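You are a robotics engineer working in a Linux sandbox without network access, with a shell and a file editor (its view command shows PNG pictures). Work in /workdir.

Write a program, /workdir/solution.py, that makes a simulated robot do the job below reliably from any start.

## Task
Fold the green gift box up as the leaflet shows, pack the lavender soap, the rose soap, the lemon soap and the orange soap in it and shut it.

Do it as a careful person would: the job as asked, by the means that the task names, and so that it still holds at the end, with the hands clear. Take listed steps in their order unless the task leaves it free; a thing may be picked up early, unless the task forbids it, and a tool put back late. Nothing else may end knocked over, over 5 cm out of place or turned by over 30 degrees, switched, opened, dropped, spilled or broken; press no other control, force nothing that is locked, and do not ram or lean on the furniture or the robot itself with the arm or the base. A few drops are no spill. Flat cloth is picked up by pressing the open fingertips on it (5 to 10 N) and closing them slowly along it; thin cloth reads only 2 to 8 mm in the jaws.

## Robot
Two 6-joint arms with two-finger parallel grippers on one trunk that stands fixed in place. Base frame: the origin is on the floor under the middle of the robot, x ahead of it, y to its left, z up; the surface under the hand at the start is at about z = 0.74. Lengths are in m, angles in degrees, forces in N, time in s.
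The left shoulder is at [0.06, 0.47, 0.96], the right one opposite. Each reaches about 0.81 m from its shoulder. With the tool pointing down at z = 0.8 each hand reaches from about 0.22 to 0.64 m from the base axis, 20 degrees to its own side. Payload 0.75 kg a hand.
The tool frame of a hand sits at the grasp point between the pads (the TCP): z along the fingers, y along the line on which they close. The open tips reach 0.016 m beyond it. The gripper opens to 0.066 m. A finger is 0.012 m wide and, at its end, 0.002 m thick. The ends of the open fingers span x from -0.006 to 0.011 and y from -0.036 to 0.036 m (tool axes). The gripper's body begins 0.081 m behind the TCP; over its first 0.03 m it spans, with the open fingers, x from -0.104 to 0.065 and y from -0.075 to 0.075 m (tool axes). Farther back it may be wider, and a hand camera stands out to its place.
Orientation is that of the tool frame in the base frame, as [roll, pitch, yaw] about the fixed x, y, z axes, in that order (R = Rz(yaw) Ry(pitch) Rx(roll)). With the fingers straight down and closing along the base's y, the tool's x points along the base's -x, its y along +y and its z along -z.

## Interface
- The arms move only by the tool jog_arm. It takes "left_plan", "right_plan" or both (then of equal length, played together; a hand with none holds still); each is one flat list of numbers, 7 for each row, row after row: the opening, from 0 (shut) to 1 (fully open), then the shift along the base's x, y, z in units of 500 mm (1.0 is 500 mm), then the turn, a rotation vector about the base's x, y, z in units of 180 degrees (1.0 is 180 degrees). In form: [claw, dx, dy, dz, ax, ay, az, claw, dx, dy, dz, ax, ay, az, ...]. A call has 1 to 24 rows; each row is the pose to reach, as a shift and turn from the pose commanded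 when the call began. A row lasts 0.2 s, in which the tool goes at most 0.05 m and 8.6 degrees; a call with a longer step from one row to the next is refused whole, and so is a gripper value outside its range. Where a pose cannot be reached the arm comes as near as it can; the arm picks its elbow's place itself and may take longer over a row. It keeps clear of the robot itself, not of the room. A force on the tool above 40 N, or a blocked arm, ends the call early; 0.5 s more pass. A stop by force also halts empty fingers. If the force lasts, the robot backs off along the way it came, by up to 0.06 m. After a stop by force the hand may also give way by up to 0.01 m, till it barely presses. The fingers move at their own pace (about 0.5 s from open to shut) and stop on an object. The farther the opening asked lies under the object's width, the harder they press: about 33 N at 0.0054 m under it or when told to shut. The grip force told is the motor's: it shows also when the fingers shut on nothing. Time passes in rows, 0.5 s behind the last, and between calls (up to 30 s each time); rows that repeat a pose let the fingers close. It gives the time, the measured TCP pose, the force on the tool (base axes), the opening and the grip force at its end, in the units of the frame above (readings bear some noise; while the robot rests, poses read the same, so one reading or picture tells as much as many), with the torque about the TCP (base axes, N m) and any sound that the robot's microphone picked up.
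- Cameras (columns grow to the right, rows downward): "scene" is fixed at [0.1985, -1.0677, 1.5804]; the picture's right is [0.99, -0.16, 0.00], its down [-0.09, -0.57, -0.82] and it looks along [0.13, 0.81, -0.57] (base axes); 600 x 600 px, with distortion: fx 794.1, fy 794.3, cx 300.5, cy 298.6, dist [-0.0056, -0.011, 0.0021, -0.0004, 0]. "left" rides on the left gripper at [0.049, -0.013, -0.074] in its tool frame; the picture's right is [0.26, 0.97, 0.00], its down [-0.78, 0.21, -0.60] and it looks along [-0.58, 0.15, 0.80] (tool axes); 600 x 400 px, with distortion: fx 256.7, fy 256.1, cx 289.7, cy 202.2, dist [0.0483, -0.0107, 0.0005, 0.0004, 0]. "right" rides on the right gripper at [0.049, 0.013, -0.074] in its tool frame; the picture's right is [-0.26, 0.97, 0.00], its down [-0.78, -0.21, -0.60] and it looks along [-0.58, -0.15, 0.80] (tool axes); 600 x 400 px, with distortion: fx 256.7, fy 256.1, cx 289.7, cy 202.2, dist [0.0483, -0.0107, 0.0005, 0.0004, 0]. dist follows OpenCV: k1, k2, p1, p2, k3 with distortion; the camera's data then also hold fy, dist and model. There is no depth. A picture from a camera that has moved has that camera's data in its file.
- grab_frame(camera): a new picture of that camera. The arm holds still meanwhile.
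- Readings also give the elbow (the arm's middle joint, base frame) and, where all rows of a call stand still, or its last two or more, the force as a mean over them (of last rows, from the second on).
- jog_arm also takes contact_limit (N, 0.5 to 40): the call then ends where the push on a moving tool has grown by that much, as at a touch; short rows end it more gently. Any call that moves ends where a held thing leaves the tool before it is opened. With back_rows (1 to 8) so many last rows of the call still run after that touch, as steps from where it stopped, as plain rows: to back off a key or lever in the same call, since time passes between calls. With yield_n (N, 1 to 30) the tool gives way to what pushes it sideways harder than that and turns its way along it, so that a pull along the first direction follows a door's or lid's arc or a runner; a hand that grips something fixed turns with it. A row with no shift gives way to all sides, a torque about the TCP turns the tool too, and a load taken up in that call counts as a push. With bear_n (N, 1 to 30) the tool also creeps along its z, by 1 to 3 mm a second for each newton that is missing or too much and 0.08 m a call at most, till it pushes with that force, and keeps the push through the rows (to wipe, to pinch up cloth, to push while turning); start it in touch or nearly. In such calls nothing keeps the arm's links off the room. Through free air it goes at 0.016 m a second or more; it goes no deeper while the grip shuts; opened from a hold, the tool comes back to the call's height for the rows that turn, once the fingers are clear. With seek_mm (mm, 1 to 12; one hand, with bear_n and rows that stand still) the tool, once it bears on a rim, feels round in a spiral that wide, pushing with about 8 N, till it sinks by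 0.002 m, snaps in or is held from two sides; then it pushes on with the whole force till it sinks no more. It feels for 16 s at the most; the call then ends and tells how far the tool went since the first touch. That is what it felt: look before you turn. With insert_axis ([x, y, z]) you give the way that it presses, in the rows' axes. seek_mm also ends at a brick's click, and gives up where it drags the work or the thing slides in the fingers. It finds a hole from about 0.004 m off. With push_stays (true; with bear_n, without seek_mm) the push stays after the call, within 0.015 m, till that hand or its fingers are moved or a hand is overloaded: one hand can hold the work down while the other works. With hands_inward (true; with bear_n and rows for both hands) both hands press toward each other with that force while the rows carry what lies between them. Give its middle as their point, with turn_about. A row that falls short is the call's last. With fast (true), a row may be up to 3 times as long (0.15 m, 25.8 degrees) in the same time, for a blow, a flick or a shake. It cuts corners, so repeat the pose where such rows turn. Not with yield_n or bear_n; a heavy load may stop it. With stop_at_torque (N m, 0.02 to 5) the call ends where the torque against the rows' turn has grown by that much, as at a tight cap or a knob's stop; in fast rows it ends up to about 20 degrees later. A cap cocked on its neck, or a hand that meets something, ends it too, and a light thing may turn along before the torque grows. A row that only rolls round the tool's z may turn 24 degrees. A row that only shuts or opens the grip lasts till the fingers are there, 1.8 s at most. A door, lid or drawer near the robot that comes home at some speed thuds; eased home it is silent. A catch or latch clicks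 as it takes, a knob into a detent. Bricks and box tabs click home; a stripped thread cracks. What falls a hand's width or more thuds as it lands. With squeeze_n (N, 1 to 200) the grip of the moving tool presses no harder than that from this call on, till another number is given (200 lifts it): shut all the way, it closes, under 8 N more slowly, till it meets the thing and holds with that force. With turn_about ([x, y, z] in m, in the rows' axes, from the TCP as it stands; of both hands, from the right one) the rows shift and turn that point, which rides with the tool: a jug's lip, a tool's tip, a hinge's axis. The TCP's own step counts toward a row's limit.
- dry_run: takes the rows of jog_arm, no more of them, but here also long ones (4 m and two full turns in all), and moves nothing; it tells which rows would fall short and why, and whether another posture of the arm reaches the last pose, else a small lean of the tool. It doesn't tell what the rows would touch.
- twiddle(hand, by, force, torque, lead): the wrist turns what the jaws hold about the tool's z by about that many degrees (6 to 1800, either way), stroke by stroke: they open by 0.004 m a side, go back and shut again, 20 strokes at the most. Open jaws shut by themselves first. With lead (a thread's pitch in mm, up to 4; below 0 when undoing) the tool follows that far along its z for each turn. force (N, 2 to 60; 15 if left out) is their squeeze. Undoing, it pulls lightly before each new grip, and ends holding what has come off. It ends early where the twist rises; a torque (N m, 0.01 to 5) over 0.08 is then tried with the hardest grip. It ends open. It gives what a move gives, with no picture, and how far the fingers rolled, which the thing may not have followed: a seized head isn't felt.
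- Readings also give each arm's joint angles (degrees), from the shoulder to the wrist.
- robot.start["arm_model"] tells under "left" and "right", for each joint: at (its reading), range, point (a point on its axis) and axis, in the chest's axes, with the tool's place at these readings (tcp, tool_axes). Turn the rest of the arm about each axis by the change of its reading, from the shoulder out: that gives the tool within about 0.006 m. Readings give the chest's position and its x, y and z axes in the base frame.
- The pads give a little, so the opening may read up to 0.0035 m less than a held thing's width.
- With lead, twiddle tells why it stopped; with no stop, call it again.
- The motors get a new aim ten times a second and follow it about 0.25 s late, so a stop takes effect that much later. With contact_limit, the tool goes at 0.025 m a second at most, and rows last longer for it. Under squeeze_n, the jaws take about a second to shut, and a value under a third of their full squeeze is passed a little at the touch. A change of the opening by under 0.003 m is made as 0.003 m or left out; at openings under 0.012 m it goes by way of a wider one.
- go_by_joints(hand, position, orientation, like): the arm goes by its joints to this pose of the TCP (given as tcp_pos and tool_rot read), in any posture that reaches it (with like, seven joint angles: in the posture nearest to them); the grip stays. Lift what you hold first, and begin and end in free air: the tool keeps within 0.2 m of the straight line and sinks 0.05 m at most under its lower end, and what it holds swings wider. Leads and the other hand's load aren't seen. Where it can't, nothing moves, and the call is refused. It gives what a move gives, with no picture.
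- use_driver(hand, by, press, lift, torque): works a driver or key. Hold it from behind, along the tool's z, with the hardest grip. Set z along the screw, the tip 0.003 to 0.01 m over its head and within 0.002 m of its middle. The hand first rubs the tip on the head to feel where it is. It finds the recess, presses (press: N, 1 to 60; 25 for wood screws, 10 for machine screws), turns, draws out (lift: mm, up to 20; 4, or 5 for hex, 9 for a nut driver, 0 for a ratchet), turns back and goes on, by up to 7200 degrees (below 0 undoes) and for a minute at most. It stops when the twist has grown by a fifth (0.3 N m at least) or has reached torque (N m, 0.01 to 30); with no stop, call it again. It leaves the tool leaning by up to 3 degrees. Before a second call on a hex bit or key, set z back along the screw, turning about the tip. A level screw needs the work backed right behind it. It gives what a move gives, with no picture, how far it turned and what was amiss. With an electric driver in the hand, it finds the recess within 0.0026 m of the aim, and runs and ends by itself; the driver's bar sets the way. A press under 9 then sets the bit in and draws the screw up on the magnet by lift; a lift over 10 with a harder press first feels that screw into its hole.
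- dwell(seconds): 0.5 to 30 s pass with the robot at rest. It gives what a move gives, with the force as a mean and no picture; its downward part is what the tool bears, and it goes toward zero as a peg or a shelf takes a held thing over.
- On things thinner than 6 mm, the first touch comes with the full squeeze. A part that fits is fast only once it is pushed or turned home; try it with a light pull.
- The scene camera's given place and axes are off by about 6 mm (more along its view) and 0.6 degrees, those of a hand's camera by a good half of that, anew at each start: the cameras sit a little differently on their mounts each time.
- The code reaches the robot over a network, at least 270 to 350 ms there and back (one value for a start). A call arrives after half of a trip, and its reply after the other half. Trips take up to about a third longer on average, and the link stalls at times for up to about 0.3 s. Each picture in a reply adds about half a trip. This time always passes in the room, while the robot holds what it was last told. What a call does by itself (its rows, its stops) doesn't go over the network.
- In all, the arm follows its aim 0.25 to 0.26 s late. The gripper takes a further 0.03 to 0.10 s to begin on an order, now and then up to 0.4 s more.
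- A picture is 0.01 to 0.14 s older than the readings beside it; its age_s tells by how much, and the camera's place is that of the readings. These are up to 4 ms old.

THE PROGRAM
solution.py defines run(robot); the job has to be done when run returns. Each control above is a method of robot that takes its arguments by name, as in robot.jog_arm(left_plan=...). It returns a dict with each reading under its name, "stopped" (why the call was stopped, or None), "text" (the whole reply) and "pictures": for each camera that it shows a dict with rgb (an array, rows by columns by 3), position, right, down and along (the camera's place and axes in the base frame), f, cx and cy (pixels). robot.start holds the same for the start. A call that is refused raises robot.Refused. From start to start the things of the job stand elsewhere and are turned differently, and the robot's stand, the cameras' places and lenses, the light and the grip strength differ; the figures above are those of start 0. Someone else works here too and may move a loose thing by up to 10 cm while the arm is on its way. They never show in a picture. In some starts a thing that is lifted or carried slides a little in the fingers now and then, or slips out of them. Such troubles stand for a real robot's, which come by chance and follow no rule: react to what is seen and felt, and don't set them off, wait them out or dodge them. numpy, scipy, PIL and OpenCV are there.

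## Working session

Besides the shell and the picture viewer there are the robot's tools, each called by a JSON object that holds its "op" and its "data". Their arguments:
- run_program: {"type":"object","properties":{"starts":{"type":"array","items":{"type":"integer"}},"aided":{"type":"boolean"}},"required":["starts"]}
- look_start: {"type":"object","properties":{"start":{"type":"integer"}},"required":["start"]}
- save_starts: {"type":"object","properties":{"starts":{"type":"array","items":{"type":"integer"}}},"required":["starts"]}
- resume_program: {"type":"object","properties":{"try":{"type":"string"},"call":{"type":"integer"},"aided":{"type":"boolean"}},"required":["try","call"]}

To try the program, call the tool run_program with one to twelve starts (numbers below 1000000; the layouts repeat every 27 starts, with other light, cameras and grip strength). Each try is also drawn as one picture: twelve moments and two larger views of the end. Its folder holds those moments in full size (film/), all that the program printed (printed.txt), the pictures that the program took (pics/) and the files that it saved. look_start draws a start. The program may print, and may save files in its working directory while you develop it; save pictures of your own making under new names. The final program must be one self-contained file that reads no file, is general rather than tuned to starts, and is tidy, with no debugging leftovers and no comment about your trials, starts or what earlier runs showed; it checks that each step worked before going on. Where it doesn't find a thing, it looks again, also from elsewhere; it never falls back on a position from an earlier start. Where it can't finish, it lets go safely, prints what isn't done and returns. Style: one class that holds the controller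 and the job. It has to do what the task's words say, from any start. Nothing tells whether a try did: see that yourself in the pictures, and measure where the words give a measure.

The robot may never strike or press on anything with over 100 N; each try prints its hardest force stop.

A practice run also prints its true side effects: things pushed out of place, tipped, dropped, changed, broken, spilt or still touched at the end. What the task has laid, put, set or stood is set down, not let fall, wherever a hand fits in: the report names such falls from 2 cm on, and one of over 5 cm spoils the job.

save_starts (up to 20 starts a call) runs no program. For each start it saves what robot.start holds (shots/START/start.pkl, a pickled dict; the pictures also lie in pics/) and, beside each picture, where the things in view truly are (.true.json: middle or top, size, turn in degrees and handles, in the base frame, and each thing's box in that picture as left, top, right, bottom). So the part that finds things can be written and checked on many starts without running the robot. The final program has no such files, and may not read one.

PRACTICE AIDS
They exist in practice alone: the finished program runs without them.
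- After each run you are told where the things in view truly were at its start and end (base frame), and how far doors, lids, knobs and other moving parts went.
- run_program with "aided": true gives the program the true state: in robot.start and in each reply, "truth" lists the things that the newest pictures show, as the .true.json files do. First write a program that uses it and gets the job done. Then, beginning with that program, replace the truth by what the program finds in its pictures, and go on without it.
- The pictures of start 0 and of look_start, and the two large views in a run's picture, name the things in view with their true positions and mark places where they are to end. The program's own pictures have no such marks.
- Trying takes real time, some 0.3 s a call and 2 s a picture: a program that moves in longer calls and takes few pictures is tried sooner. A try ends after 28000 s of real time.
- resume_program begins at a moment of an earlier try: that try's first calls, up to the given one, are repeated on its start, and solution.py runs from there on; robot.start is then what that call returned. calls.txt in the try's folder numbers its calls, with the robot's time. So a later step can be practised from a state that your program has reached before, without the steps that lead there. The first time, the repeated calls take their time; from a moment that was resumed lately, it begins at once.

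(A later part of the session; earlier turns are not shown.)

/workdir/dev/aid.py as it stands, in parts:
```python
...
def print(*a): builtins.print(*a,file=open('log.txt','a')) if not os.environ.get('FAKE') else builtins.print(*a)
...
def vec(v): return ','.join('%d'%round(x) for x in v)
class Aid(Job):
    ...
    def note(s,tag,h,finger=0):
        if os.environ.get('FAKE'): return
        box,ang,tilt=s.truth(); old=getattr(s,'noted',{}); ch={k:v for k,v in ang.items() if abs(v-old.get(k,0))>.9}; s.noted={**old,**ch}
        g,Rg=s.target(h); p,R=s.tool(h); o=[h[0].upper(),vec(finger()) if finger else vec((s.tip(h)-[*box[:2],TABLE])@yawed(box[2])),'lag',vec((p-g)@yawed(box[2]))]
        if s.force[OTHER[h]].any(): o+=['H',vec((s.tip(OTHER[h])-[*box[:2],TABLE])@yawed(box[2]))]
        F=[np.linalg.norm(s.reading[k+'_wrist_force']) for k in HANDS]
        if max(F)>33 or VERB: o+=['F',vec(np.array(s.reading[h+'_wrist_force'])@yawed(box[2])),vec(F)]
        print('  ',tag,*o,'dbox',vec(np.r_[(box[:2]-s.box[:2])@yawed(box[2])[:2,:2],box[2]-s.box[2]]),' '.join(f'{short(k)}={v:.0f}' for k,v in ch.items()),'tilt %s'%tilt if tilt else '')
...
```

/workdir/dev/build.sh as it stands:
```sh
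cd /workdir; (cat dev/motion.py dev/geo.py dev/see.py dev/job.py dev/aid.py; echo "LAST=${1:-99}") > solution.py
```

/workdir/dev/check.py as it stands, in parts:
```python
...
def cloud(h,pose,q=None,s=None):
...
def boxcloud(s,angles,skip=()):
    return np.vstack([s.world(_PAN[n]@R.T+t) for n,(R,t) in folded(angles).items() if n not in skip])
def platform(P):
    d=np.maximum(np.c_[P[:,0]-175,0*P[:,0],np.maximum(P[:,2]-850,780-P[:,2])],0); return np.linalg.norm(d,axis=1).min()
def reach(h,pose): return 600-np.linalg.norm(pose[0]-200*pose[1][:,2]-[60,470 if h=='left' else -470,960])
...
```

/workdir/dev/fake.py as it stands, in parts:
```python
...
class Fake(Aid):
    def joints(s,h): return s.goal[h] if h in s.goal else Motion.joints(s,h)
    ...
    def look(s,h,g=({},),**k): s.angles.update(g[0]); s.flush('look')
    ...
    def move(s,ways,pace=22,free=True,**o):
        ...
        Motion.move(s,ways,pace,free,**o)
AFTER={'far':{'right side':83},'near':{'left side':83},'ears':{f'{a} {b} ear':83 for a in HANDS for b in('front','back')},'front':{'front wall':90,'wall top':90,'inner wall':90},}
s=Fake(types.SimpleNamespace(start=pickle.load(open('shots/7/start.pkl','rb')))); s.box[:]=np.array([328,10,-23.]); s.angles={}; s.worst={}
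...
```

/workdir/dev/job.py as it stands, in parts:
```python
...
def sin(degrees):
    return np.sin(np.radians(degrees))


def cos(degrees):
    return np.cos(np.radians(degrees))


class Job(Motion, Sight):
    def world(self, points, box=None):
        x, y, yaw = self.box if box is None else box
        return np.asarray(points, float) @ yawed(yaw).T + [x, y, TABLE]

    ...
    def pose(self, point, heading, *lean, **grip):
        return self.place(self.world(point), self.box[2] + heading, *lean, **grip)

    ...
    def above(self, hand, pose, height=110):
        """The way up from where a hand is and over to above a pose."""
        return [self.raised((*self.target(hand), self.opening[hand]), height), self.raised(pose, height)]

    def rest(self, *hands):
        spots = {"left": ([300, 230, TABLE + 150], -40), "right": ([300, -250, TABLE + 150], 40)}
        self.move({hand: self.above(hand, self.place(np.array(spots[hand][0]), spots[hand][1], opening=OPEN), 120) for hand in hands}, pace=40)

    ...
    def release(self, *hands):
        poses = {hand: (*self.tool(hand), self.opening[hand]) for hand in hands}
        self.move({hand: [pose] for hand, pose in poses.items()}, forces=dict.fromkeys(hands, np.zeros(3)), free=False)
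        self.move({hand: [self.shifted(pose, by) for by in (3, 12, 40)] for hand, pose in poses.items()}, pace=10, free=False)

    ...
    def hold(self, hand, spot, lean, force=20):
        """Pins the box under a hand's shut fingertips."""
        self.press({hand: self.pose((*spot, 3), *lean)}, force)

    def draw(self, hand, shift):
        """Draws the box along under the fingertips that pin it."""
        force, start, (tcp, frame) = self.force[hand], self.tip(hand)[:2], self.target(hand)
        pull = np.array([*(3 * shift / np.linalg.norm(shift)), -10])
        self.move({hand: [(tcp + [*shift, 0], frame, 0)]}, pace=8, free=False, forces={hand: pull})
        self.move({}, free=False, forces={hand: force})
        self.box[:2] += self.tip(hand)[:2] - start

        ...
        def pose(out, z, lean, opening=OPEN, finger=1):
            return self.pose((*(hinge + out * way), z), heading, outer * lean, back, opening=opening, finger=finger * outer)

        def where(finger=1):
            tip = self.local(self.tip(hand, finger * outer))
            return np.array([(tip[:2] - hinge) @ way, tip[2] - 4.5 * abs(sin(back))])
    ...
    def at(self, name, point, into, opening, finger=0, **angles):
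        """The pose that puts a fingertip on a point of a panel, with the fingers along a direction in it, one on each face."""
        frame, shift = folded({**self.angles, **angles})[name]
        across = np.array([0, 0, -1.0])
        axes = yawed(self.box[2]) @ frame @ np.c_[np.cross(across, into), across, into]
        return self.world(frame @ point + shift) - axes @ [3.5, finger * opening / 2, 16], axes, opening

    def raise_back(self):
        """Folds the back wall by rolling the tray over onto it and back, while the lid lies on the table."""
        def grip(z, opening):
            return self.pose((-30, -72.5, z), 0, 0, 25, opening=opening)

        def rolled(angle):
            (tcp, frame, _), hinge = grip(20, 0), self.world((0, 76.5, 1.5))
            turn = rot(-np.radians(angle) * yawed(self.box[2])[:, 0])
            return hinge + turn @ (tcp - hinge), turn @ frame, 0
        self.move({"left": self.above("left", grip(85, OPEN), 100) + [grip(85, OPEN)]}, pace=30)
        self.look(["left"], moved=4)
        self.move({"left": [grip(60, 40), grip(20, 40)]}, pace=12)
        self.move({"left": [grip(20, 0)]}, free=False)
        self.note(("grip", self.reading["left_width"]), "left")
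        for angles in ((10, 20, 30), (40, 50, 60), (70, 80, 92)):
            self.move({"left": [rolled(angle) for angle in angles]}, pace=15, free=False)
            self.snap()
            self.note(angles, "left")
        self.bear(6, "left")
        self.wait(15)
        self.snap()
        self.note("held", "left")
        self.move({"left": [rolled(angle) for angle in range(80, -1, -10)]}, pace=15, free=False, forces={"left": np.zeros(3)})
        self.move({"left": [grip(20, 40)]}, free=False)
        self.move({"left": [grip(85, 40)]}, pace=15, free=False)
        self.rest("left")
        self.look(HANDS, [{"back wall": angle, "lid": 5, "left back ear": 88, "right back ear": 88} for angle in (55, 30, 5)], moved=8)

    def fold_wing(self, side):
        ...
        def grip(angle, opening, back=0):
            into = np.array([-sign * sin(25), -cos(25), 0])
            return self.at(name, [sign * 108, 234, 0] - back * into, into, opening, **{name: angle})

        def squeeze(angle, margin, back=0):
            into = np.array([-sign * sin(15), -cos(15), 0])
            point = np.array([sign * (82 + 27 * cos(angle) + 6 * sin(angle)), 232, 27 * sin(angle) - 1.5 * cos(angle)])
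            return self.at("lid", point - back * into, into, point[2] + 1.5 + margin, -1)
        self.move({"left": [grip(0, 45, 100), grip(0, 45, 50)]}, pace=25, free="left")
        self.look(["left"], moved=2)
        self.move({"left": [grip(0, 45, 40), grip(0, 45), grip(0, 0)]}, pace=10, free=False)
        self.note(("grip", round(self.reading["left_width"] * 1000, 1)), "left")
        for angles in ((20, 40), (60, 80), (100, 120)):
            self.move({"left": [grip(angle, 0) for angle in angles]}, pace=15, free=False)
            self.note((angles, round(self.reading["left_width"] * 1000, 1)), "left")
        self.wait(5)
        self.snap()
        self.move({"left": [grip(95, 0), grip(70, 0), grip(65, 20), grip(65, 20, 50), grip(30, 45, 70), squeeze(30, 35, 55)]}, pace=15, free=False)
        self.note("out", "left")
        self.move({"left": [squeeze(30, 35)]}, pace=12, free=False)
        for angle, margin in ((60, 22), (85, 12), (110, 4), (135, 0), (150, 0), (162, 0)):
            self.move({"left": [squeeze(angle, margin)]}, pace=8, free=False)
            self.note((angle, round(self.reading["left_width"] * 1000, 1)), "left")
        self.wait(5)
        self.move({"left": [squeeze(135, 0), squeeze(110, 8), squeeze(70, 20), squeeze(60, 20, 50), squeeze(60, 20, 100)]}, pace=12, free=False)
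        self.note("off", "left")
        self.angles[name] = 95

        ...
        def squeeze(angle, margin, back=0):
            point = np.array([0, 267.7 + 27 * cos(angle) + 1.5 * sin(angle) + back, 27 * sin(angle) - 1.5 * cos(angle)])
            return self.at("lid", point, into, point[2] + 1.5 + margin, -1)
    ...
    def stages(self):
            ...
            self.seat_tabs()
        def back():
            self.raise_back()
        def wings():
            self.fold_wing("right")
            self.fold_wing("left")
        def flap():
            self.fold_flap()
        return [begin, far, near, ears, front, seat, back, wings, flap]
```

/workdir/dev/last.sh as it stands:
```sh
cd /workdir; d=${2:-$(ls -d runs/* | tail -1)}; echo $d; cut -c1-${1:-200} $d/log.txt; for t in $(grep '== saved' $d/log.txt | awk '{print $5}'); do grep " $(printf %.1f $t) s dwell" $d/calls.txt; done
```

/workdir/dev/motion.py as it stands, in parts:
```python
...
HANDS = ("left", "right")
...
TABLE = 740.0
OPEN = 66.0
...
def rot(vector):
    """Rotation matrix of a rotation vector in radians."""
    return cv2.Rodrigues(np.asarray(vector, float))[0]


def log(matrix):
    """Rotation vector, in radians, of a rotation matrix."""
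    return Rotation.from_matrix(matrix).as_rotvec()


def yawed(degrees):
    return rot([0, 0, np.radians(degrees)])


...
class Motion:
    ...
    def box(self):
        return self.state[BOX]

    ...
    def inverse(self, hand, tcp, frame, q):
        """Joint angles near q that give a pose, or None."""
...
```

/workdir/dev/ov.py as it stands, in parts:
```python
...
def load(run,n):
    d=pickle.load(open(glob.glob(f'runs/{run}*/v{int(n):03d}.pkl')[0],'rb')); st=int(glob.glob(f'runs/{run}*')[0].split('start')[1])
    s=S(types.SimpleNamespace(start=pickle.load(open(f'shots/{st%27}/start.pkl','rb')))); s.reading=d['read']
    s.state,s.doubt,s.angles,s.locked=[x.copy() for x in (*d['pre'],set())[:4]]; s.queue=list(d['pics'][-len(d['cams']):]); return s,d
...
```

```bash
cd /workdir; python3 - <<'E'
s=open('dev/job.py').read()
s=s.replace("return self.pose((-30, -72.5, z), 0, 0, 25, opening=opening)","return self.pose((0, -72.5, z), 0, opening=opening)")
s=s.replace('''        self.move({"left": self.above("left", grip(85, OPEN), 100) + [grip(85, OPEN)]}, pace=30)
''','''        self.hold("left", (0, 15), (0, 12, 0), 12)
        self.draw("left", (400, 105) - self.box[:2])
        self.release("left")
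        self.move({"left": self.above("left", grip(75, OPEN), 90) + [grip(75, OPEN)]}, pace=30)
''')
s=s.replace('''[grip(85, 40)]}, pace=15''','''[grip(70, 40)]}, pace=15''')
s=s.replace('''        self.rest("left")
        self.look(HANDS, [{"back wall": angle, "lid": 5, "left back ear": 88, "right back ear": 88} for angle in (55, 30, 5)], moved=8)
''','''        self.angles.update({"back wall": 55, "lid": 3})
        self.move({"left": [self.pose((-170, -60, 130), 0, opening=OPEN)]}, pace=30)
        self.look(HANDS, [{"back wall": angle} for angle in (55, 30, 5)], moved=8)
''')
open('dev/job.py','w').write(s)
E
python3 dev/fake.py back 2>&1 | tail -12; sh dev/build.sh 7
```

```text
   end {}
== back
   look {}
   look {}
== wings
   look {}
   look {'lbody': (14, 317)}
   end {'lbody': (14, 317), 'lj5': (6, 306)}
== flap
   look {}
   look {'lbody': (1, 338)}
   look {}
```

```bash
cd /workdir; python3 - <<'E'
s=open('dev/job.py').read()
s=s.replace('''        def wings():
''','''        def wings():
            self.hold("right", (0, -8), (0, -26, 0), 15)
            self.draw("right", (400, 15) - self.box[:2])
''')
open('dev/job.py','w').write(s)
E
python3 dev/fake.py back 2>&1 | tail -9; sed -i 's/^VERB=1/VERB=0/' dev/aid.py; sh dev/build.sh 7
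```

```text
   look {}
== wings
   look {'hh': (3, 60), 'rreach': (2, 60), 'rlim': (0, 1, 61)}
   look {'lbody': (14, 317)}
   end {'lbody': (14, 317), 'lj5': (8, 315)}
== flap
   look {}
   look {'lbody': (1, 338)}
   look {}
```

{"op": "resume_program", "data": {"try": "runs/046_start7", "call": 197, "aided": true}}

```text
start 7: the program ran to its end; ended at 541 s after 28 calls; force stops 0; side effects: none; picture: runs/049_start7/film.png
truly, at the start (base frame, m): green gift box middle [0.328, 0.01, 0.741], turned -23.0 degrees; lavender soap middle [0.302, -0.336, 0.749], turned -40.0 degrees; green gift box inside top [0.329, 0.012, 0.743], turned -23.0 degrees; rose soap middle [0.541, -0.19, 0.749], turned -144.0 degrees; lemon soap middle [0.372, -0.245, 0.749], turned -47.0 degrees; orange soap middle [0.435, -0.343, 0.749], turned -50.0 degrees; green gift box left side middle [0.227, 0.054, 0.741], turned to 0.0 degrees (shut 90.0, open 0.0); green gift box front wall middle [0.288, -0.082, 0.741], turned to -0.0 degrees (shut 90.0, open 0.0); green gift box wall top middle [0.278, -0.108, 0.741], turned to -0.0 degrees (shut 90.0, open 0.0); green gift box back wall middle [0.368, 0.103, 0.741], turned to -0.0 degrees (shut 90.0, open 0.0); green gift box inner wall middle [0.267, -0.132, 0.741], turned to 0.0 degrees (shut 90.0, open 0.0); green gift box right side middle [0.43, -0.034, 0.741], turned to 0.0 degrees (shut 90.0, open 0.0); green gift box left back ear middle [0.267, 0.146, 0.741], turned to 0.0 degrees (shut 90.0, open 0.0); green gift box right front ear middle [0.389, -0.128, 0.741], turned to -0.0 degrees (shut 90.0, open 0.0); green gift box right back ear middle [0.47, 0.058, 0.741], turned to 0.0 degrees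 (shut 90.0, open 0.0); green gift box lid middle [0.406, 0.19, 0.741], turned to 0.0 degrees (shut 90.0, open 0.0)
truly, at the end (base frame, m): green gift box middle [0.407, 0.099, 0.741], turned 8.0 degrees; lavender soap middle [0.302, -0.336, 0.749], turned -40.0 degrees; green gift box inside top [0.407, 0.101, 0.743], turned 8.0 degrees; rose soap middle [0.541, -0.19, 0.749], turned -144.0 degrees; lemon soap middle [0.372, -0.245, 0.749], turned -47.0 degrees; orange soap middle [0.435, -0.343, 0.749], turned -50.0 degrees; green gift box left side middle [0.322, 0.087, 0.766], turned to 91.6 degrees (shut 90.0, open 0.0); green gift box left front ear middle [0.362, 0.018, 0.765], turned to 89.6 degrees (shut 90.0, open 0.0); green gift box wall top middle [0.418, 0.026, 0.789], turned to 90.6 degrees (shut 90.0, open 0.0); green gift box inner wall middle [0.417, 0.03, 0.766], turned to 88.5 degrees (shut 90.0, open 0.0); green gift box front wall middle [0.418, 0.023, 0.766], turned to 89.4 degrees (shut 90.0, open 0.0); green gift box left back ear middle [0.338, 0.164, 0.765], turned to 87.9 degrees (shut 90.0, open 0.0); green gift box left lid wing middle [0.283, 0.254, 0.819], turned to 0.2 degrees (shut 90.0, open 0.0); green gift box back wall middle [0.393, 0.193, 0.757], turned to 39.5 degrees (shut 90.0, open 0.0); green gift box right side middle [0.492, 0.112, 0.766], turned to 91.3 degrees (shut 90.0, open 0.0); green gift box right back ear middle [0.455, 0.179, 0.765], turned to 92.3 degrees (shut 90.0, open 0.0)
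truly, parts that move: green gift box left side turns from 90 (shut) to 0 (open) degrees: 0 at the start, 0 to 91.6 on the way, 91.6 at the end; green gift box front wall turns from 90 (shut) to 0 (open) degrees: -0 at the start, -0 to 90.5 on the way, 89.4 at the end; green gift box wall top turns from 90 (shut) to 0 (open) degrees: -0 at the start, -0 to 94.1 on the way, 90.6 at the end; green gift box back wall turns from 90 (shut) to 0 (open) degrees: -0 at the start, -0 to 90.1 on the way, 39.5 at the end; green gift box inner wall turns from 90 (shut) to 0 (open) degrees: 0 at the start, 0 to 88.5 on the way, 88.5 at the end; green gift box right side turns from 90 (shut) to 0 (open) degrees: 0 at the start, 0 to 91.3 on the way, 91.3 at the end; green gift box left back ear turns from 90 (shut) to 0 (open) degrees: 0 at the start, 0 to 89.6 on the way, 87.9 at the end; green gift box right front ear turns from 90 (shut) to 0 (open) degrees: -0 at the start, -0 to -0 on the way, -0 at the end
```

```bash
cd /workdir; sh dev/last.sh 220
```

```text
runs/049_start7
== back
LOOK 18 402,101,9 err -5,6,0 n 287 wrong 0.13 lbe=89/88 rbe=95/93 
   ('grip', 0.0084) L -6,-69,16 lag -1,1,-4 dbox 5,-3,0 wt=94 iw=87 lbe=88 
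   (10, 20, 30) L -5,-57,93 lag 3,-2,1 dbox 8,12,0 bw=16 l=11 tilt 27
   (40, 50, 60) L -5,-31,141 lag 1,-2,1 dbox 6,48,-1 bw=50 l=6 tilt 56
   (70, 80, 92) L -5,6,153 lag 3,-1,3 dbox 6,94,-1 bw=89 lbe=90 l=0 tilt 89
   held L -5,7,151 lag 3,2,2 dbox 6,95,-1 bw=90 tilt 90
LOOK 19 405,105,9 err -2,5,0 n 584 wrong 0.24 bw=37/40 lbe=89/88 rbe=92/92 
== saved 7 t 541.1
225 541.1 s dwell
```

```bash
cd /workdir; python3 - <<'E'
s=open('dev/job.py').read()
s=s.replace('''            self.hold("right", (0, -8), (0, -26, 0), 15)
            self.draw("right", (400, 15) - self.box[:2])
''','''            self.hold("left", (0, 0), (0, 0, 12), 12)
            self.draw("left", (400, 15) - self.box[:2])
            self.release("left")
            self.move({"left": [self.pose((-120, 0, 200), 0, 20, 20), self.pose((-50, 270, 260), 0, 30, 0, opening=45)]}, pace=30)
            self.hold("right", (0, -8), (0, -20, 0), 15)
''')
open('dev/job.py','w').write(s)
s=open('dev/fake.py').read()
s=s.replace("'inner wall':90},}","'inner wall':90},'back':{'back wall':40,'lid':0}}")
open('dev/fake.py','w').write(s)
E
python3 dev/fake.py wings 2>&1 | tail -9; sh dev/build.sh 8
```

```text
    f(); s.flush('end'); s.angles.update(AFTER.get(f.__name__,{}))
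    ~^^
  File "<string>", line 423, in wings
  File "<string>", line 304, in fold_wing
  File "/workdir/dev/fake.py", line 17, in move
    rows={h:s.trace(h,w,pace) for h,w in ways.items()}; n=max(map(len,rows.values()),default=1)
            ~~~~~~~^^^^^^^^^^
  File "<string>", line 118, in trace
RuntimeError: the left hand does not reach [209. 270. 911.]
```

```bash
cd /workdir; python3 - <<'E'
s=open('dev/job.py').read()
s=s.replace('''            self.hold("left", (0, 0), (0, 0, 12), 12)
            self.draw("left", (400, 15) - self.box[:2])
            self.release("left")
            self.move({"left": [self.pose((-120, 0, 200), 0, 20, 20), self.pose((-50, 270, 260), 0, 30, 0, opening=45)]}, pace=30)
            self.hold("right", (0, -8), (0, -20, 0), 15)
''','''            self.hold("left", (0, 0), (0, 15, 12), 12)
            self.draw("left", (415, -50) - self.box[:2])
            self.release("left")
            self.move({"left": [self.pose((0, 100, 200), 0, 30, 0), self.pose((50, 270, 240), 0, 40, 0, opening=45)]}, pace=30)
            self.hold("right", (0, -8), (0, -20, 0), 15)
''')
s=s.replace("[grip(0, 45, 100), grip(0, 45, 50)]","[grip(0, 45, 70), grip(0, 45, 50)]").replace("squeeze(60, 20, 50), squeeze(60, 20, 100)]","squeeze(60, 20, 50), squeeze(60, 20, 85)]")
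open('dev/job.py','w').write(s)
E
python3 dev/fake.py wings 2>&1 | tail -9; sh dev/build.sh 8
```

```text
    f(); s.flush('end'); s.angles.update(AFTER.get(f.__name__,{}))
    ~^^
  File "<string>", line 423, in wings
  File "<string>", line 304, in fold_wing
  File "/workdir/dev/fake.py", line 17, in move
    rows={h:s.trace(h,w,pace) for h,w in ways.items()}; n=max(map(len,rows.values()),default=1)
            ~~~~~~~^^^^^^^^^^
  File "<string>", line 118, in trace
RuntimeError: the left hand does not reach [239. 186. 894.]
```

```bash
cd /workdir; cat > dev/q3.py <<'E'
import os,sys,types; os.environ['FAKE']='1'
for f in ('motion','geo','see','check','job','aid'): exec(open(f'dev/{f}.py').read())
s=Aid(types.SimpleNamespace(start=pickle.load(open('shots/7/start.pkl','rb'))))
s.angles={'back wall':40}
for box in ((415,-50,8),(400,15,8)):
  s.box[:]=box
  for side,sign in (('right',1),('left',-1)):
    name=side+' lid wing'; into=np.array([-sign*sin(25),-cos(25),0])
    for flip in (0,1):
      q=s.inverse('left',*s.pose((0,200,150),0,30,0)[:2],s.joints('left')); out=[]
      if flip: q=q+[0,0,0,0,0,-np.pi*np.sign(q[5])]
      for a,b in ((0,70),(0,0),(40,0),(80,0),(120,0)):
        p,R,_=s.at(name,[sign*108,234,0]-b*into,into,0,**{name:a})
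        if flip: R=R@yawed(180)
        r=s.inverse('left',p,R,q)
        if r is not None: q=r
        out.append(None if r is None else vec(np.degrees(r)))
      print(box,side,flip,out)
E
python3 dev/q3.py
```

```text
(415, -50, 8) right 0 ['10,47,65,52,87,-6', '16,49,70,55,79,-8', '23,43,69,40,74,-31', '30,32,82,27,56,-58', '35,22,102,23,29,-88']
(415, -50, 8) right 1 [None, None, None, None, None]
(415, -50, 8) left 0 [None, None, '59,6,133,-59,7,172', '50,9,120,20,28,124', '40,17,112,40,46,135']
(415, -50, 8) left 1 [None, None, '59,6,133,-59,7,-7', '50,9,120,20,28,-56', '40,17,112,40,46,-45']
(400, 15, 8) right 0 ['4,43,74,50,89,-13', '10,44,80,53,80,-16', '16,36,81,39,73,-40', '23,25,95,30,54,-67', '29,15,114,31,28,-103']
(400, 15, 8) right 1 [None, None, None, None, None]
(400, 15, 8) left 0 [None, None, '54,-4,146,87,-2,23', None, None]
(400, 15, 8) left 1 [None, None, '54,-4,146,88,-3,-158', None, None]
```

```bash
cd /workdir; ls runs | head -20 | tr '\n' ' '; ls runs/001*/ runs/001*/pics runs/002*/pics | head -40
```

```text
003_start24 004_start0 004_start4 004_start7 005_start0 006_start7 007_start7 008_start7 009_start7 010_start7 011_start7 012_start7 013_start7 014_start7 015_start7 016_start7 017_start7 018_start7 019_start7 020_start7 ls: cannot access 'runs/001*/': No such file or directory
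ls: cannot access 'runs/001*/pics': No such file or directory
ls: cannot access 'runs/002*/pics': No such file or directory
```

```bash
cd /workdir; python3 - <<'E'
import glob,json,numpy as np
from PIL import Image
fs=sorted(glob.glob('runs/003*/pics/*.png'))
print(fs)
fs=[f for f in fs if 'scene' not in f][:6]
W=Image.new('RGB',(1800,800))
for i,f in enumerate(fs): W.paste(Image.open(f),(600*(i%3),400*(i//3)))
W.save('dev/v.png')
E
```

```text
['runs/003_start24/pics/000_left.png', 'runs/003_start24/pics/000_right.png', 'runs/003_start24/pics/000_scene.png', 'runs/003_start24/pics/003_left.png', 'runs/003_start24/pics/006_left.png', 'runs/003_start24/pics/008_left.png', 'runs/003_start24/pics/010_left.png', 'runs/003_start24/pics/013_left.png', 'runs/003_start24/pics/015_left.png', 'runs/003_start24/pics/019_left.png', 'runs/003_start24/pics/021_left.png', 'runs/003_start24/pics/023_left.png', 'runs/003_start24/pics/027_scene.png']
```

View /workdir/dev/v.png

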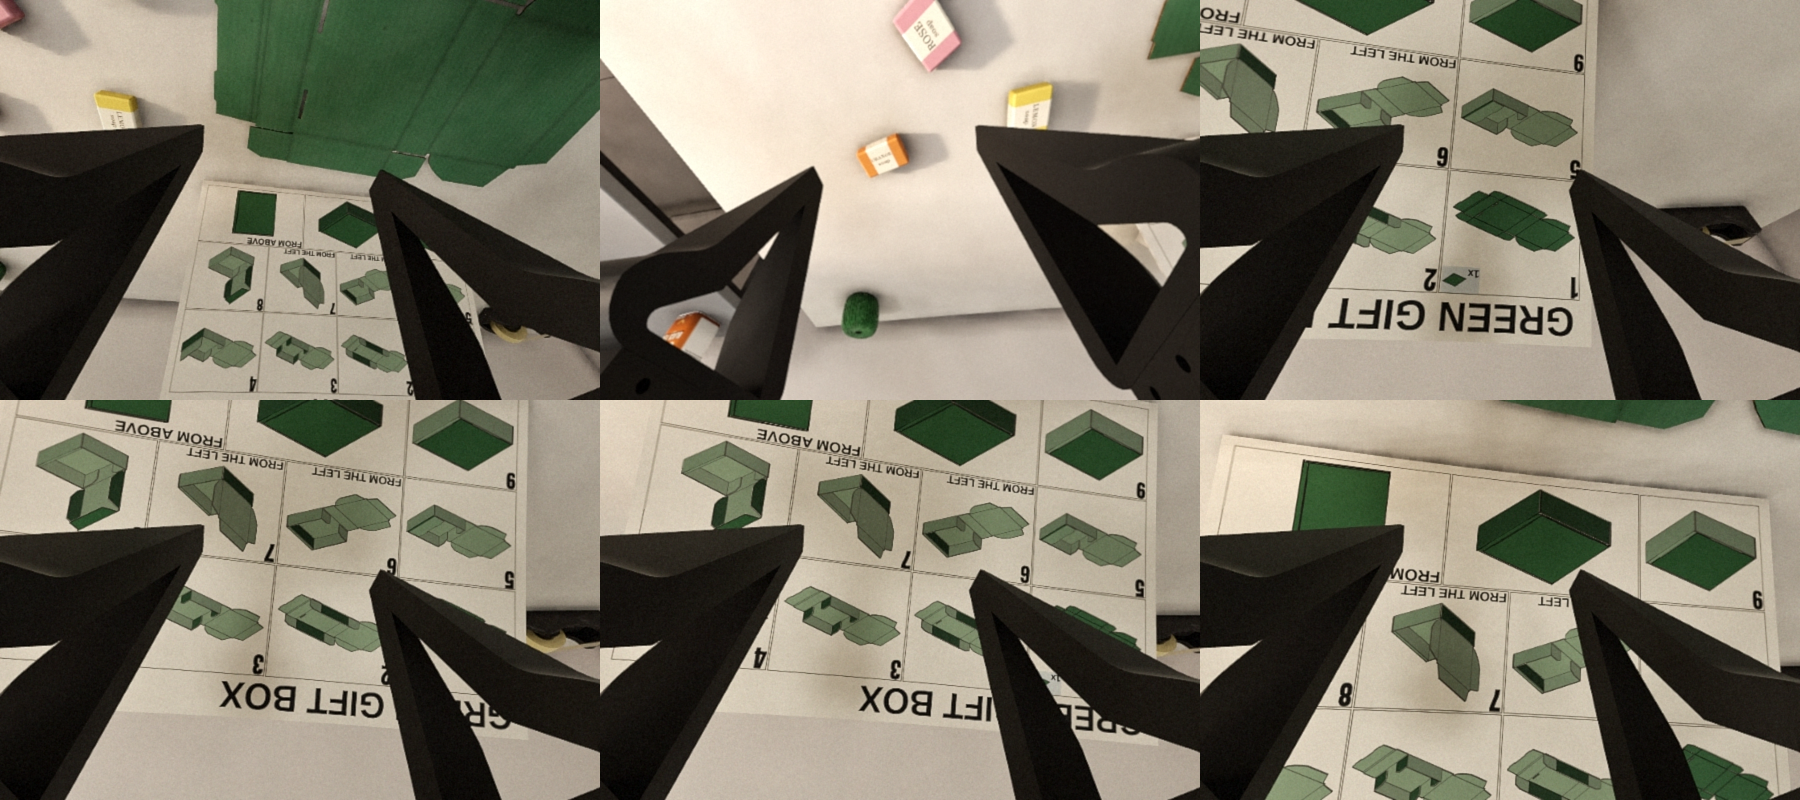

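```bash
cd /workdir; cat > dev/q3.py <<'E'
import os,sys,types,itertools; os.environ['FAKE']='1'
for f in ('motion','geo','see','check','job','aid'): exec(open(f'dev/{f}.py').read())
from multiprocessing import Pool
s=Aid(types.SimpleNamespace(start=pickle.load(open('shots/7/start.pkl','rb'))))
s.angles={'back wall':42}
def leaf(P):
    z=P[:,2]-TABLE; d=(530+.73*np.minimum(z,265)-P[:,0])*.81
    return np.where(z<265,d,np.maximum(d,z-265)).min()
def ev(a):
    box,sign,p1,p2=a; s.box[:]=box; name=('right' if sign>0 else 'left')+' lid wing'
    def grip(angle, opening, back=0):
        into = np.array([-sign * sin(p1), -cos(p1), 0])
        return s.at(name, [sign * 108, 234, 0] - back * into, into, opening, **{name: angle})
    def squeeze(angle, margin, back=0):
        into = np.array([-sign * sin(p2), -cos(p2), 0])
        point = np.array([sign * (82 + 27 * cos(angle) + 6 * sin(angle)), 232, 27 * sin(angle) - 1.5 * cos(angle)])
        return s.at("lid", point - back * into, into, point[2] + 1.5 + margin, -1)
    q=s.inverse('left',*s.pose((0,200,150),0,30,0)[:2],s.joints('left'))
    m=dict(j5=99,lim=99,leaf=99,plat=99,reach=99)
    if q is None: return a,None
    p0,R0,_=s.pose((0,200,150),0,30,0); g=grip(0,45,60)
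    pre=[(p0+k*(g[0]-p0),rot(k*log(g[1]@R0.T))@R0,45) for k in (.33,.66)]
    for P in pre+[g,grip(0,45)]+[grip(x,0) for x in (30,60,90,120,90,65)]+[grip(65,20,50),grip(30,45,60),squeeze(30,35,55),squeeze(30,35),squeeze(90,12),squeeze(160,0),squeeze(70,20,60)]:
        q=s.inverse('left',P[0],P[1],q)
        if q is None: return a,None
        C=np.vstack(cloud('left',P,q,s)); L=s.chain['left']['limits']
        for k,v in dict(j5=np.degrees(q[4]),lim=np.degrees(np.minimum(q-L[:,0],L[:,1]-q)).min(),leaf=leaf(C),plat=platform(C),reach=reach('left',P)).items(): m[k]=min(m[k],round(v))
    m['leaf']=min(m['leaf'],round(leaf(boxcloud(s,s.angles))))
    return a,m
if __name__=='__main__':
    A=[((x,y,w),sg,25,15) for x in (340,370,400,430) for y in (-70,-30,20) for w in (-30,-20,-10,0,10,20) for sg in (1,-1)]
    with Pool() as p: R=p.map(ev,A)
    sc=lambda m:-99 if m is None else min(m['j5'],m['lim']*2,m['leaf'],m['plat'],m['reach'])
    for sg in (1,-1):
        for a,m in sorted([r for r in R if r[0][1]==sg],key=lambda r:-sc(r[1]))[:5]: print(a,m)
    both=sorted(zip(R[::2],R[1::2]),key=lambda r:-min(sc(r[0][1]),sc(r[1][1])))
    for a,b in both[:6]: print(a[0],a[1],b[1])
E
nproc; time python3 dev/q3.py
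```

```text
2
((340, -70, 10), 1, 25, 15) {'j5': 25, 'lim': 34, 'leaf': 33, 'plat': 99, 'reach': 99}
((340, -30, 10), 1, 25, 15) {'j5': 23, 'lim': 36, 'leaf': 33, 'plat': 99, 'reach': 99}
((340, 20, 10), 1, 25, 15) {'j5': 23, 'lim': 38, 'leaf': 33, 'plat': 99, 'reach': 99}
((340, -70, 20), 1, 25, 15) {'j5': 23, 'lim': 43, 'leaf': 22, 'plat': 92, 'reach': 99}
((340, -30, 20), 1, 25, 15) {'j5': 21, 'lim': 45, 'leaf': 22, 'plat': 92, 'reach': 99}
((340, -30, -20), -1, 25, 15) {'j5': 25, 'lim': 29, 'leaf': 23, 'plat': 65, 'reach': 99}
((340, 20, -20), -1, 25, 15) {'j5': 30, 'lim': 27, 'leaf': 23, 'plat': 65, 'reach': 99}
((340, -70, -20), -1, 25, 15) {'j5': 21, 'lim': 32, 'leaf': 23, 'plat': 65, 'reach': 99}
((340, 20, -10), -1, 25, 15) {'j5': 17, 'lim': 14, 'leaf': 34, 'plat': 35, 'reach': 99}
((340, -70, -30), -1, 25, 15) {'j5': 34, 'lim': 36, 'leaf': 16, 'plat': 99, 'reach': 99}
((370, 20, 0), 1, 25, 15) {'j5': 33, 'lim': 22, 'leaf': -9, 'plat': 99, 'reach': 55} {'j5': 6, 'lim': 11, 'leaf': 21, 'plat': 24, 'reach': 99}
((340, -30, -10), 1, 25, 15) {'j5': 38, 'lim': 6, 'leaf': -24, 'plat': 99, 'reach': 4} {'j5': 11, 'lim': 18, 'leaf': 34, 'plat': 35, 'reach': 99}
((340, 20, -10), 1, 25, 15) {'j5': 39, 'lim': 12, 'leaf': -24, 'plat': 99, 'reach': 16} {'j5': 17, 'lim': 14, 'leaf': 34, 'plat': 35, 'reach': 99}
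((400, -30, 0), 1, 25, 15) {'j5': 36, 'lim': 12, 'leaf': -33, 'plat': 99, 'reach': 16} {'j5': 4, 'lim': 12, 'leaf': -3, 'plat': 41, 'reach': 99}
((400, 20, 0), 1, 25, 15) {'j5': 36, 'lim': 15, 'leaf': -33, 'plat': 99, 'reach': 25} {'j5': 9, 'lim': 15, 'leaf': -3, 'plat': 41, 'reach': 99}
((430, 20, 0), 1, 25, 15) {'j5': 39, 'lim': 0, 'leaf': -58, 'plat': 99, 'reach': -4} {'j5': 11, 'lim': 20, 'leaf': -27, 'plat': 63, 'reach': 99}
real	0m1.874s
user	0m3.152s
sys	0m0.087s
```

```bash
cd /workdir; python3 - <<'E'
s=open('dev/job.py').read()
a=s.index("    def raise_back(self):")
s=s[:a]+'''    def grasp(self, hand, back=0):
        """Takes the tray by its front wall, and gives the poses of that grip by its height and opening."""
        def grip(z, opening):
            return self.pose((0, -72.5, z), 0, 0, back, opening=opening)
        self.move({hand: self.above(hand, grip(75, OPEN), 90) + [grip(75, OPEN)]}, pace=30)
        self.look([hand], moved=4)
        self.move({hand: [grip(60, 40), grip(22, 40)]}, pace=12)
        self.move({hand: [grip(22, 0)]}, free=False)
        self.note(("grip", self.reading[hand + "_width"]), hand)
        return grip

    def carry(self, goal):
        """Slides the tray to a pose by its front wall."""
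        grip, start, way = self.grasp("right", 10), self.box.copy(), []
        for share in (0.25, 0.5, 0.75, 1):
            self.box[:] = start + share * (goal - start)
            way.append(grip(22, 0))
        self.move({"right": way}, pace=15, free=False)
        self.move({"right": [grip(22, 40)]}, free=False)
        self.move({"right": [grip(70, 40)]}, pace=15, free=False)

'''+s[a:]
a=s.index("        def grip(z, opening):\n            return self.pose((0, -72.5, z), 0, opening"); b=s.index("        for angles in ((10, 20, 30)")
s=s[:a]+'''        def rolled(angle):
            (tcp, frame, _), hinge = grip(22, 0), self.world((0, 76.5, 1.5))
            turn = rot(-np.radians(angle) * yawed(self.box[2])[:, 0])
            return hinge + turn @ (tcp - hinge), turn @ frame, 0
        self.hold("left", (0, 15), (0, 12, 0), 12)
        self.draw("left", (400, 105) - self.box[:2])
        self.release("left")
        grip = self.grasp("left")
'''+s[b:]
s=s.replace("[grip(20, 40)]}, free=False)","[grip(22, 40)]}, free=False)")
a=s.index("        def wings():"); b=s.index("        def flap():")
s=s[:a]+'''        def wing1():
            self.hold("left", (0, 0), (0, 15, 12), 12)
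            self.draw("left", (370, 30) - self.box[:2])
            self.release("left")
            self.move({"left": [self.pose((0, 100, 200), 0, 30, 0), self.pose((0, 230, 210), 0, 35, 0, opening=45)]}, pace=30)
            self.carry(np.array([340, 0, 10]))
            self.hold("right", (0, 15), (0, -20, 0), 18)
            self.fold_wing("right")
            self.release("right")
        def wing2():
            self.carry(np.array([340, 0, -20]))
            self.hold("right", (0, 15), (0, -20, 0), 18)
            self.fold_wing("left")
            self.release("right")
'''+s[b:]
s=s.replace("back, wings, flap]","back, wing1, wing2, flap]")
s=s.replace('''        def flap():
''','''        def flap():
            self.carry(np.array([370, -20, 8]))
            self.hold("right", (0, -15), (0, -20, 0), 15)
''')
open('dev/job.py','w').write(s)
E
python3 dev/fake.py back 2>&1 | tail -16; sh dev/build.sh 8
```

```text
== back
   look {}
   look {}
== wing1
   look {}
   look {'rbody': (13, 61)}
   end {'lbody': (14, 331), 'rbody': (13, 320)}
== wing2
   look {}
   look {'rbody': (13, 61)}
   end {'lbody': (14, 331), 'rbody': (13, 320)}
== flap
   look {}
   look {}
   look {'lbody': (14, 352)}
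   look {}
```

{"op": "resume_program", "data": {"try": "runs/049_start7", "call": 225, "aided": true}}

```text
start 7: the program ran to its end; ended at 631 s after 41 calls; force stops 0; side effects: none; picture: runs/050_start7/film.png
truly, at the start (base frame, m): green gift box middle [0.328, 0.01, 0.741], turned -23.0 degrees; lavender soap middle [0.302, -0.336, 0.749], turned -40.0 degrees; green gift box inside top [0.329, 0.012, 0.743], turned -23.0 degrees; rose soap middle [0.541, -0.19, 0.749], turned -144.0 degrees; lemon soap middle [0.372, -0.245, 0.749], turned -47.0 degrees; orange soap middle [0.435, -0.343, 0.749], turned -50.0 degrees; green gift box left side middle [0.227, 0.054, 0.741], turned to 0.0 degrees (shut 90.0, open 0.0); green gift box front wall middle [0.288, -0.082, 0.741], turned to -0.0 degrees (shut 90.0, open 0.0); green gift box wall top middle [0.278, -0.108, 0.741], turned to -0.0 degrees (shut 90.0, open 0.0); green gift box back wall middle [0.368, 0.103, 0.741], turned to -0.0 degrees (shut 90.0, open 0.0); green gift box inner wall middle [0.267, -0.132, 0.741], turned to 0.0 degrees (shut 90.0, open 0.0); green gift box right side middle [0.43, -0.034, 0.741], turned to 0.0 degrees (shut 90.0, open 0.0); green gift box left back ear middle [0.267, 0.146, 0.741], turned to 0.0 degrees (shut 90.0, open 0.0); green gift box right front ear middle [0.389, -0.128, 0.741], turned to -0.0 degrees (shut 90.0, open 0.0); green gift box right back ear middle [0.47, 0.058, 0.741], turned to 0.0 degrees (shut 90.0, open 0.0); green gift box lid middle [0.406, 0.19, 0.741], turned to 0.0 degrees (shut 90.0, open 0.0)
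truly, at the end (base frame, m): green gift box middle [0.341, -0.005, 0.741], turned 13.0 degrees; lavender soap middle [0.302, -0.336, 0.749], turned -40.0 degrees; green gift box inside top [0.341, -0.004, 0.743], turned 13.0 degrees; rose soap middle [0.541, -0.19, 0.749], turned -144.0 degrees; lemon soap middle [0.372, -0.245, 0.749], turned -47.0 degrees; orange soap middle [0.435, -0.343, 0.749], turned -50.0 degrees; green gift box wall top middle [0.358, -0.077, 0.79], turned to 89.6 degrees (shut 90.0, open 0.0); green gift box inner wall middle [0.357, -0.073, 0.766], turned to 89.5 degrees (shut 90.0, open 0.0); green gift box right back ear middle [0.382, 0.078, 0.765], turned to 92.3 degrees (shut 90.0, open 0.0); green gift box right side middle [0.425, 0.014, 0.766], turned to 91.3 degrees (shut 90.0, open 0.0); green gift box back wall middle [0.32, 0.086, 0.758], turned to 43.1 degrees (shut 90.0, open 0.0); green gift box front wall middle [0.359, -0.08, 0.766], turned to 89.4 degrees (shut 90.0, open 0.0); green gift box left side middle [0.258, -0.025, 0.766], turned to 91.5 degrees (shut 90.0, open 0.0); green gift box left back ear middle [0.267, 0.053, 0.765], turned to 88.2 degrees (shut 90.0, open 0.0); green gift box right lid wing middle [0.392, 0.165, 0.838], turned to 68.9 degrees (shut 90.0, open 0.0); green gift box lid middle [0.304, 0.154, 0.823], turned to 0.3 degrees (shut 90.0, open 0.0)
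truly, parts that move: green gift box left side turns from 90 (shut) to 0 (open) degrees: 0 at the start, 0 to 91.6 on the way, 91.5 at the end; green gift box front wall turns from 90 (shut) to 0 (open) degrees: -0 at the start, -0 to 90.5 on the way, 89.4 at the end; green gift box wall top turns from 90 (shut) to 0 (open) degrees: -0 at the start, -0 to 94.1 on the way, 89.6 at the end; green gift box back wall turns from 90 (shut) to 0 (open) degrees: -0 at the start, -0 to 90.1 on the way, 43.1 at the end; green gift box inner wall turns from 90 (shut) to 0 (open) degrees: 0 at the start, 0 to 89.7 on the way, 89.5 at the end; green gift box right side turns from 90 (shut) to 0 (open) degrees: 0 at the start, 0 to 91.3 on the way, 91.3 at the end; green gift box left back ear turns from 90 (shut) to 0 (open) degrees: 0 at the start, 0 to 89.6 on the way, 88.2 at the end; green gift box right front ear turns from 90 (shut) to 0 (open) degrees: -0 at the start, -0 to -0 on the way, -0 at the end
```

```bash
cd /workdir; sh dev/last.sh 220
```

```text
runs/050_start7
== wing1
LOOK 20 374,32,7 err -5,4,1 n 397 wrong 0.11 bw=37/40 lbe=89/88 rbe=92/92 
   ('grip', 0.0084) R -5,-67,22 lag -1,0,-1 H -13,234,210 dbox 5,-6,-1 wt=91 bw=38 iw=90 lbe=88 l=-1 
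LOOK 21 343,0,10 err -3,5,0 n 355 wrong 0.29 bw=35/38 lbe=89/88 rbe=92/92 
   ('grip', 2.0) L 107,208,95 lag 1,1,-2 H -3,21,4 dbox 2,-6,0 wt=90 bw=36 
   ((20, 40), 2.0) L 101,197,110 lag 1,-1,0 H -3,21,3 dbox 2,-6,0 rlw=38 
   ((60, 80), 2.0) L 85,191,118 lag 1,-2,1 H -3,21,3 dbox 2,-6,0 rlw=78 
   ((100, 120), 2.0) L 66,192,116 lag 0,-2,1 H -3,20,3 dbox 2,-6,0 bw=35 l=3 rlw=118 
   out L 122,256,119 lag 3,0,0 H -3,20,4 dbox 1,-6,0 rlw=69 
   (60, 45.4) L 99,206,93 lag 1,-1,-2 H -4,19,3 dbox 1,-6,0  
   (85, 39.2) L 91,202,100 lag 3,0,-1 H -4,19,3 dbox 1,-6,0 bw=40 rlw=77 
   (110, 31.2) L 85,201,103 lag 8,1,-1 H -3,19,3 dbox 1,-6,0 bw=46 rlw=74 
   (135, 21.6) L 85,199,105 lag 12,2,2 H -3,20,4 dbox -1,-5,1 rlw=79 
   (150, 16.6) L 85,198,106 lag 14,1,5 H -3,19,4 dbox -1,-4,2 bw=45 
   (162, 11.6) L 86,199,105 lag 14,1,6 H -3,20,4 dbox -3,-4,3 rlw=80 
   off L 143,260,147 lag 1,0,0 H -3,20,3 dbox -3,-4,4 bw=43 rlw=69 
== saved 8 t 630.6
266 630.6 s dwell
```

```bash
cd /workdir
cat > dev/q3.py <<'E'
import os,sys,types,itertools; os.environ['FAKE']='1'
for f in ('motion','geo','see','check','job','aid'): exec(open(f'dev/{f}.py').read())
from multiprocessing import Pool
s=Aid(types.SimpleNamespace(start=pickle.load(open('shots/7/start.pkl','rb'))))
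s.angles={'back wall':40}
def leaf(P):
    z=P[:,2]-TABLE; d=(530+.73*np.minimum(z,265)-P[:,0])*.81
    return np.where(z<265,d,np.maximum(d,z-265)).min()
def ev(a):
    box,sign,p0,p1,b1,b2=a; s.box[:]=box; name=('right' if sign>0 else 'left')+' lid wing'
    def grip(angle, opening, back=0,p=p1):
        into = np.array([-sign * sin(p), -cos(p), 0])
        return s.at(name, [sign * 110, 234, 0] - back * into, into, opening, **{name: angle,'back wall':np.interp(angle,(0,60,160),(40,b1,b2))})
    P0=s.pose((0,200,150),0,30,0); q=s.inverse('left',*P0[:2],s.joints('left'))
    m=dict(j5=99,lim=99,leaf=99,plat=99,reach=99)
    if q is None: return a,None
    g=grip(0,45,45,p0)
    pre=[(P0[0]+k*(g[0]-P0[0]),rot(k*log(g[1]@P0[1].T))@P0[1],45) for k in (.33,.66)]
    for P in pre+[g,grip(0,45,0,p0)]+[grip(x,0) for x in (30,60,90,120,140,160)]:
        q=s.inverse('left',P[0],P[1],q)
        if q is None: return a,None
        C=np.vstack(cloud('left',P,q,s)); L=s.chain['left']['limits']
        for k,v in dict(j5=np.degrees(q[4]),lim=np.degrees(np.minimum(q-L[:,0],L[:,1]-q)).min(),leaf=leaf(C),plat=platform(C),reach=reach('left',P)).items(): m[k]=min(m[k],round(v))
    m['leaf']=min(m['leaf'],round(leaf(boxcloud(s,s.angles))))
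    return a,m
if __name__=='__main__':
  for psi in (40,):
    A=[((x,y,w),sg,psi,psi,b1,b2) for x in (310,340,370) for y in (0,50) for w in (-45,-30,-15,0,15) for b1 in (45,60,75) for b2 in (70,88) for sg in (1,-1)]
    with Pool() as p: R=p.map(ev,A)
    sc=lambda m:-99 if m is None else min(m['j5'],m['lim']*2,m['leaf'],m['plat'],m['reach'])
    for sg in (1,-1):
        for a,m in sorted([r for r in R if r[0][1]==sg],key=lambda r:-sc(r[1]))[:5]: print(a,m)
    both=sorted(zip(R[::2],R[1::2]),key=lambda r:-min(sc(r[0][1]),sc(r[1][1])))
    for a,b in both[:3]: print(a[0],a[1],b[1])
E
time python3 dev/q3.py
```

```text
((310, 50, 15), 1, 40, 40, 45, 70) {'j5': 51, 'lim': 36, 'leaf': 51, 'plat': 61, 'reach': 99}
((310, 50, 15), 1, 40, 40, 45, 88) {'j5': 51, 'lim': 36, 'leaf': 51, 'plat': 62, 'reach': 99}
((310, 50, 15), 1, 40, 40, 60, 70) {'j5': 51, 'lim': 36, 'leaf': 51, 'plat': 61, 'reach': 99}
((310, 50, 15), 1, 40, 40, 60, 88) {'j5': 51, 'lim': 36, 'leaf': 51, 'plat': 62, 'reach': 96}
((310, 0, 15), 1, 40, 40, 45, 70) {'j5': 46, 'lim': 35, 'leaf': 51, 'plat': 61, 'reach': 99}
((310, 50, -45), -1, 40, 40, 45, 70) {'j5': 38, 'lim': 11, 'leaf': 35, 'plat': 99, 'reach': 44}
((310, 50, -45), -1, 40, 40, 60, 70) {'j5': 30, 'lim': 11, 'leaf': 35, 'plat': 99, 'reach': 44}
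((310, 50, -45), -1, 40, 40, 75, 70) {'j5': 22, 'lim': 11, 'leaf': 35, 'plat': 99, 'reach': 44}
((310, 50, -30), -1, 40, 40, 45, 70) {'j5': 24, 'lim': 10, 'leaf': 41, 'plat': 57, 'reach': 80}
((310, 50, -45), -1, 40, 40, 45, 88) {'j5': 38, 'lim': 8, 'leaf': 35, 'plat': 99, 'reach': 36}
((310, 0, -45), 1, 40, 40, 45, 70) None {'j5': 34, 'lim': 1, 'leaf': 35, 'plat': 99, 'reach': 9}
((310, 0, -45), 1, 40, 40, 45, 88) None None
((310, 0, -45), 1, 40, 40, 60, 70) None {'j5': 25, 'lim': 1, 'leaf': 35, 'plat': 99, 'reach': 9}
real	0m3.003s
user	0m5.411s
sys	0m0.076s
```

```bash
cd /workdir; python3 - <<'E'
s=open('dev/q3.py').read()
a=s.index("if __name__")
s=s[:a]+'''if __name__=='__main__':
    A=[((x,y,w),-1,psi,psi,b1,b2) for psi in (35,) for x in (300,320,340) for y in (30,70) for w in (-45,-35,-25) for b1 in (35,45,55) for b2 in (50,60,70)]
    with Pool() as p: R=p.map(ev,A)
    sc=lambda m:-99 if m is None else min(m['j5'],m['lim']*1.5,m['leaf'],m['plat'],m['reach'])
    for a,m in sorted(R,key=lambda r:-sc(r[1]))[:8]: print(a,m)
    A=[((x,y,w),1,35,35,b1,b2) for x in (320,340) for y in (30,70) for w in (10,15) for b1,b2 in ((40,55),(45,60))]
    with Pool() as p: R=p.map(ev,A)
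    for a,m in sorted(R,key=lambda r:-sc(r[1]))[:5]: print(a,m)
'''
open('dev/q3.py','w').write(s)
E
python3 dev/q3.py
```

```text
((300, 70, -35), -1, 35, 35, 35, 60) {'j5': 42, 'lim': 27, 'leaf': 46, 'plat': 81, 'reach': 99}
((300, 70, -35), -1, 35, 35, 35, 50) {'j5': 42, 'lim': 26, 'leaf': 46, 'plat': 81, 'reach': 99}
((300, 30, -35), -1, 35, 35, 35, 50) {'j5': 38, 'lim': 25, 'leaf': 46, 'plat': 81, 'reach': 87}
((300, 70, -35), -1, 35, 35, 45, 50) {'j5': 37, 'lim': 26, 'leaf': 46, 'plat': 81, 'reach': 99}
((300, 70, -35), -1, 35, 35, 45, 60) {'j5': 37, 'lim': 27, 'leaf': 46, 'plat': 81, 'reach': 99}
((300, 30, -35), -1, 35, 35, 35, 60) {'j5': 38, 'lim': 23, 'leaf': 46, 'plat': 81, 'reach': 83}
((320, 70, -25), -1, 35, 35, 35, 50) {'j5': 35, 'lim': 22, 'leaf': 36, 'plat': 51, 'reach': 99}
((300, 30, -35), -1, 35, 35, 45, 50) {'j5': 32, 'lim': 25, 'leaf': 46, 'plat': 81, 'reach': 87}
((320, 30, 15), 1, 35, 35, 45, 60) {'j5': 36, 'lim': 38, 'leaf': 43, 'plat': 68, 'reach': 99}
((320, 70, 15), 1, 35, 35, 45, 60) {'j5': 33, 'lim': 38, 'leaf': 43, 'plat': 68, 'reach': 99}
((320, 30, 10), 1, 35, 35, 45, 60) {'j5': 31, 'lim': 33, 'leaf': 41, 'plat': 71, 'reach': 99}
((320, 30, 15), 1, 35, 35, 40, 55) {'j5': 30, 'lim': 38, 'leaf': 43, 'plat': 60, 'reach': 99}
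((320, 70, 10), 1, 35, 35, 45, 60) {'j5': 28, 'lim': 34, 'leaf': 41, 'plat': 71, 'reach': 99}
```

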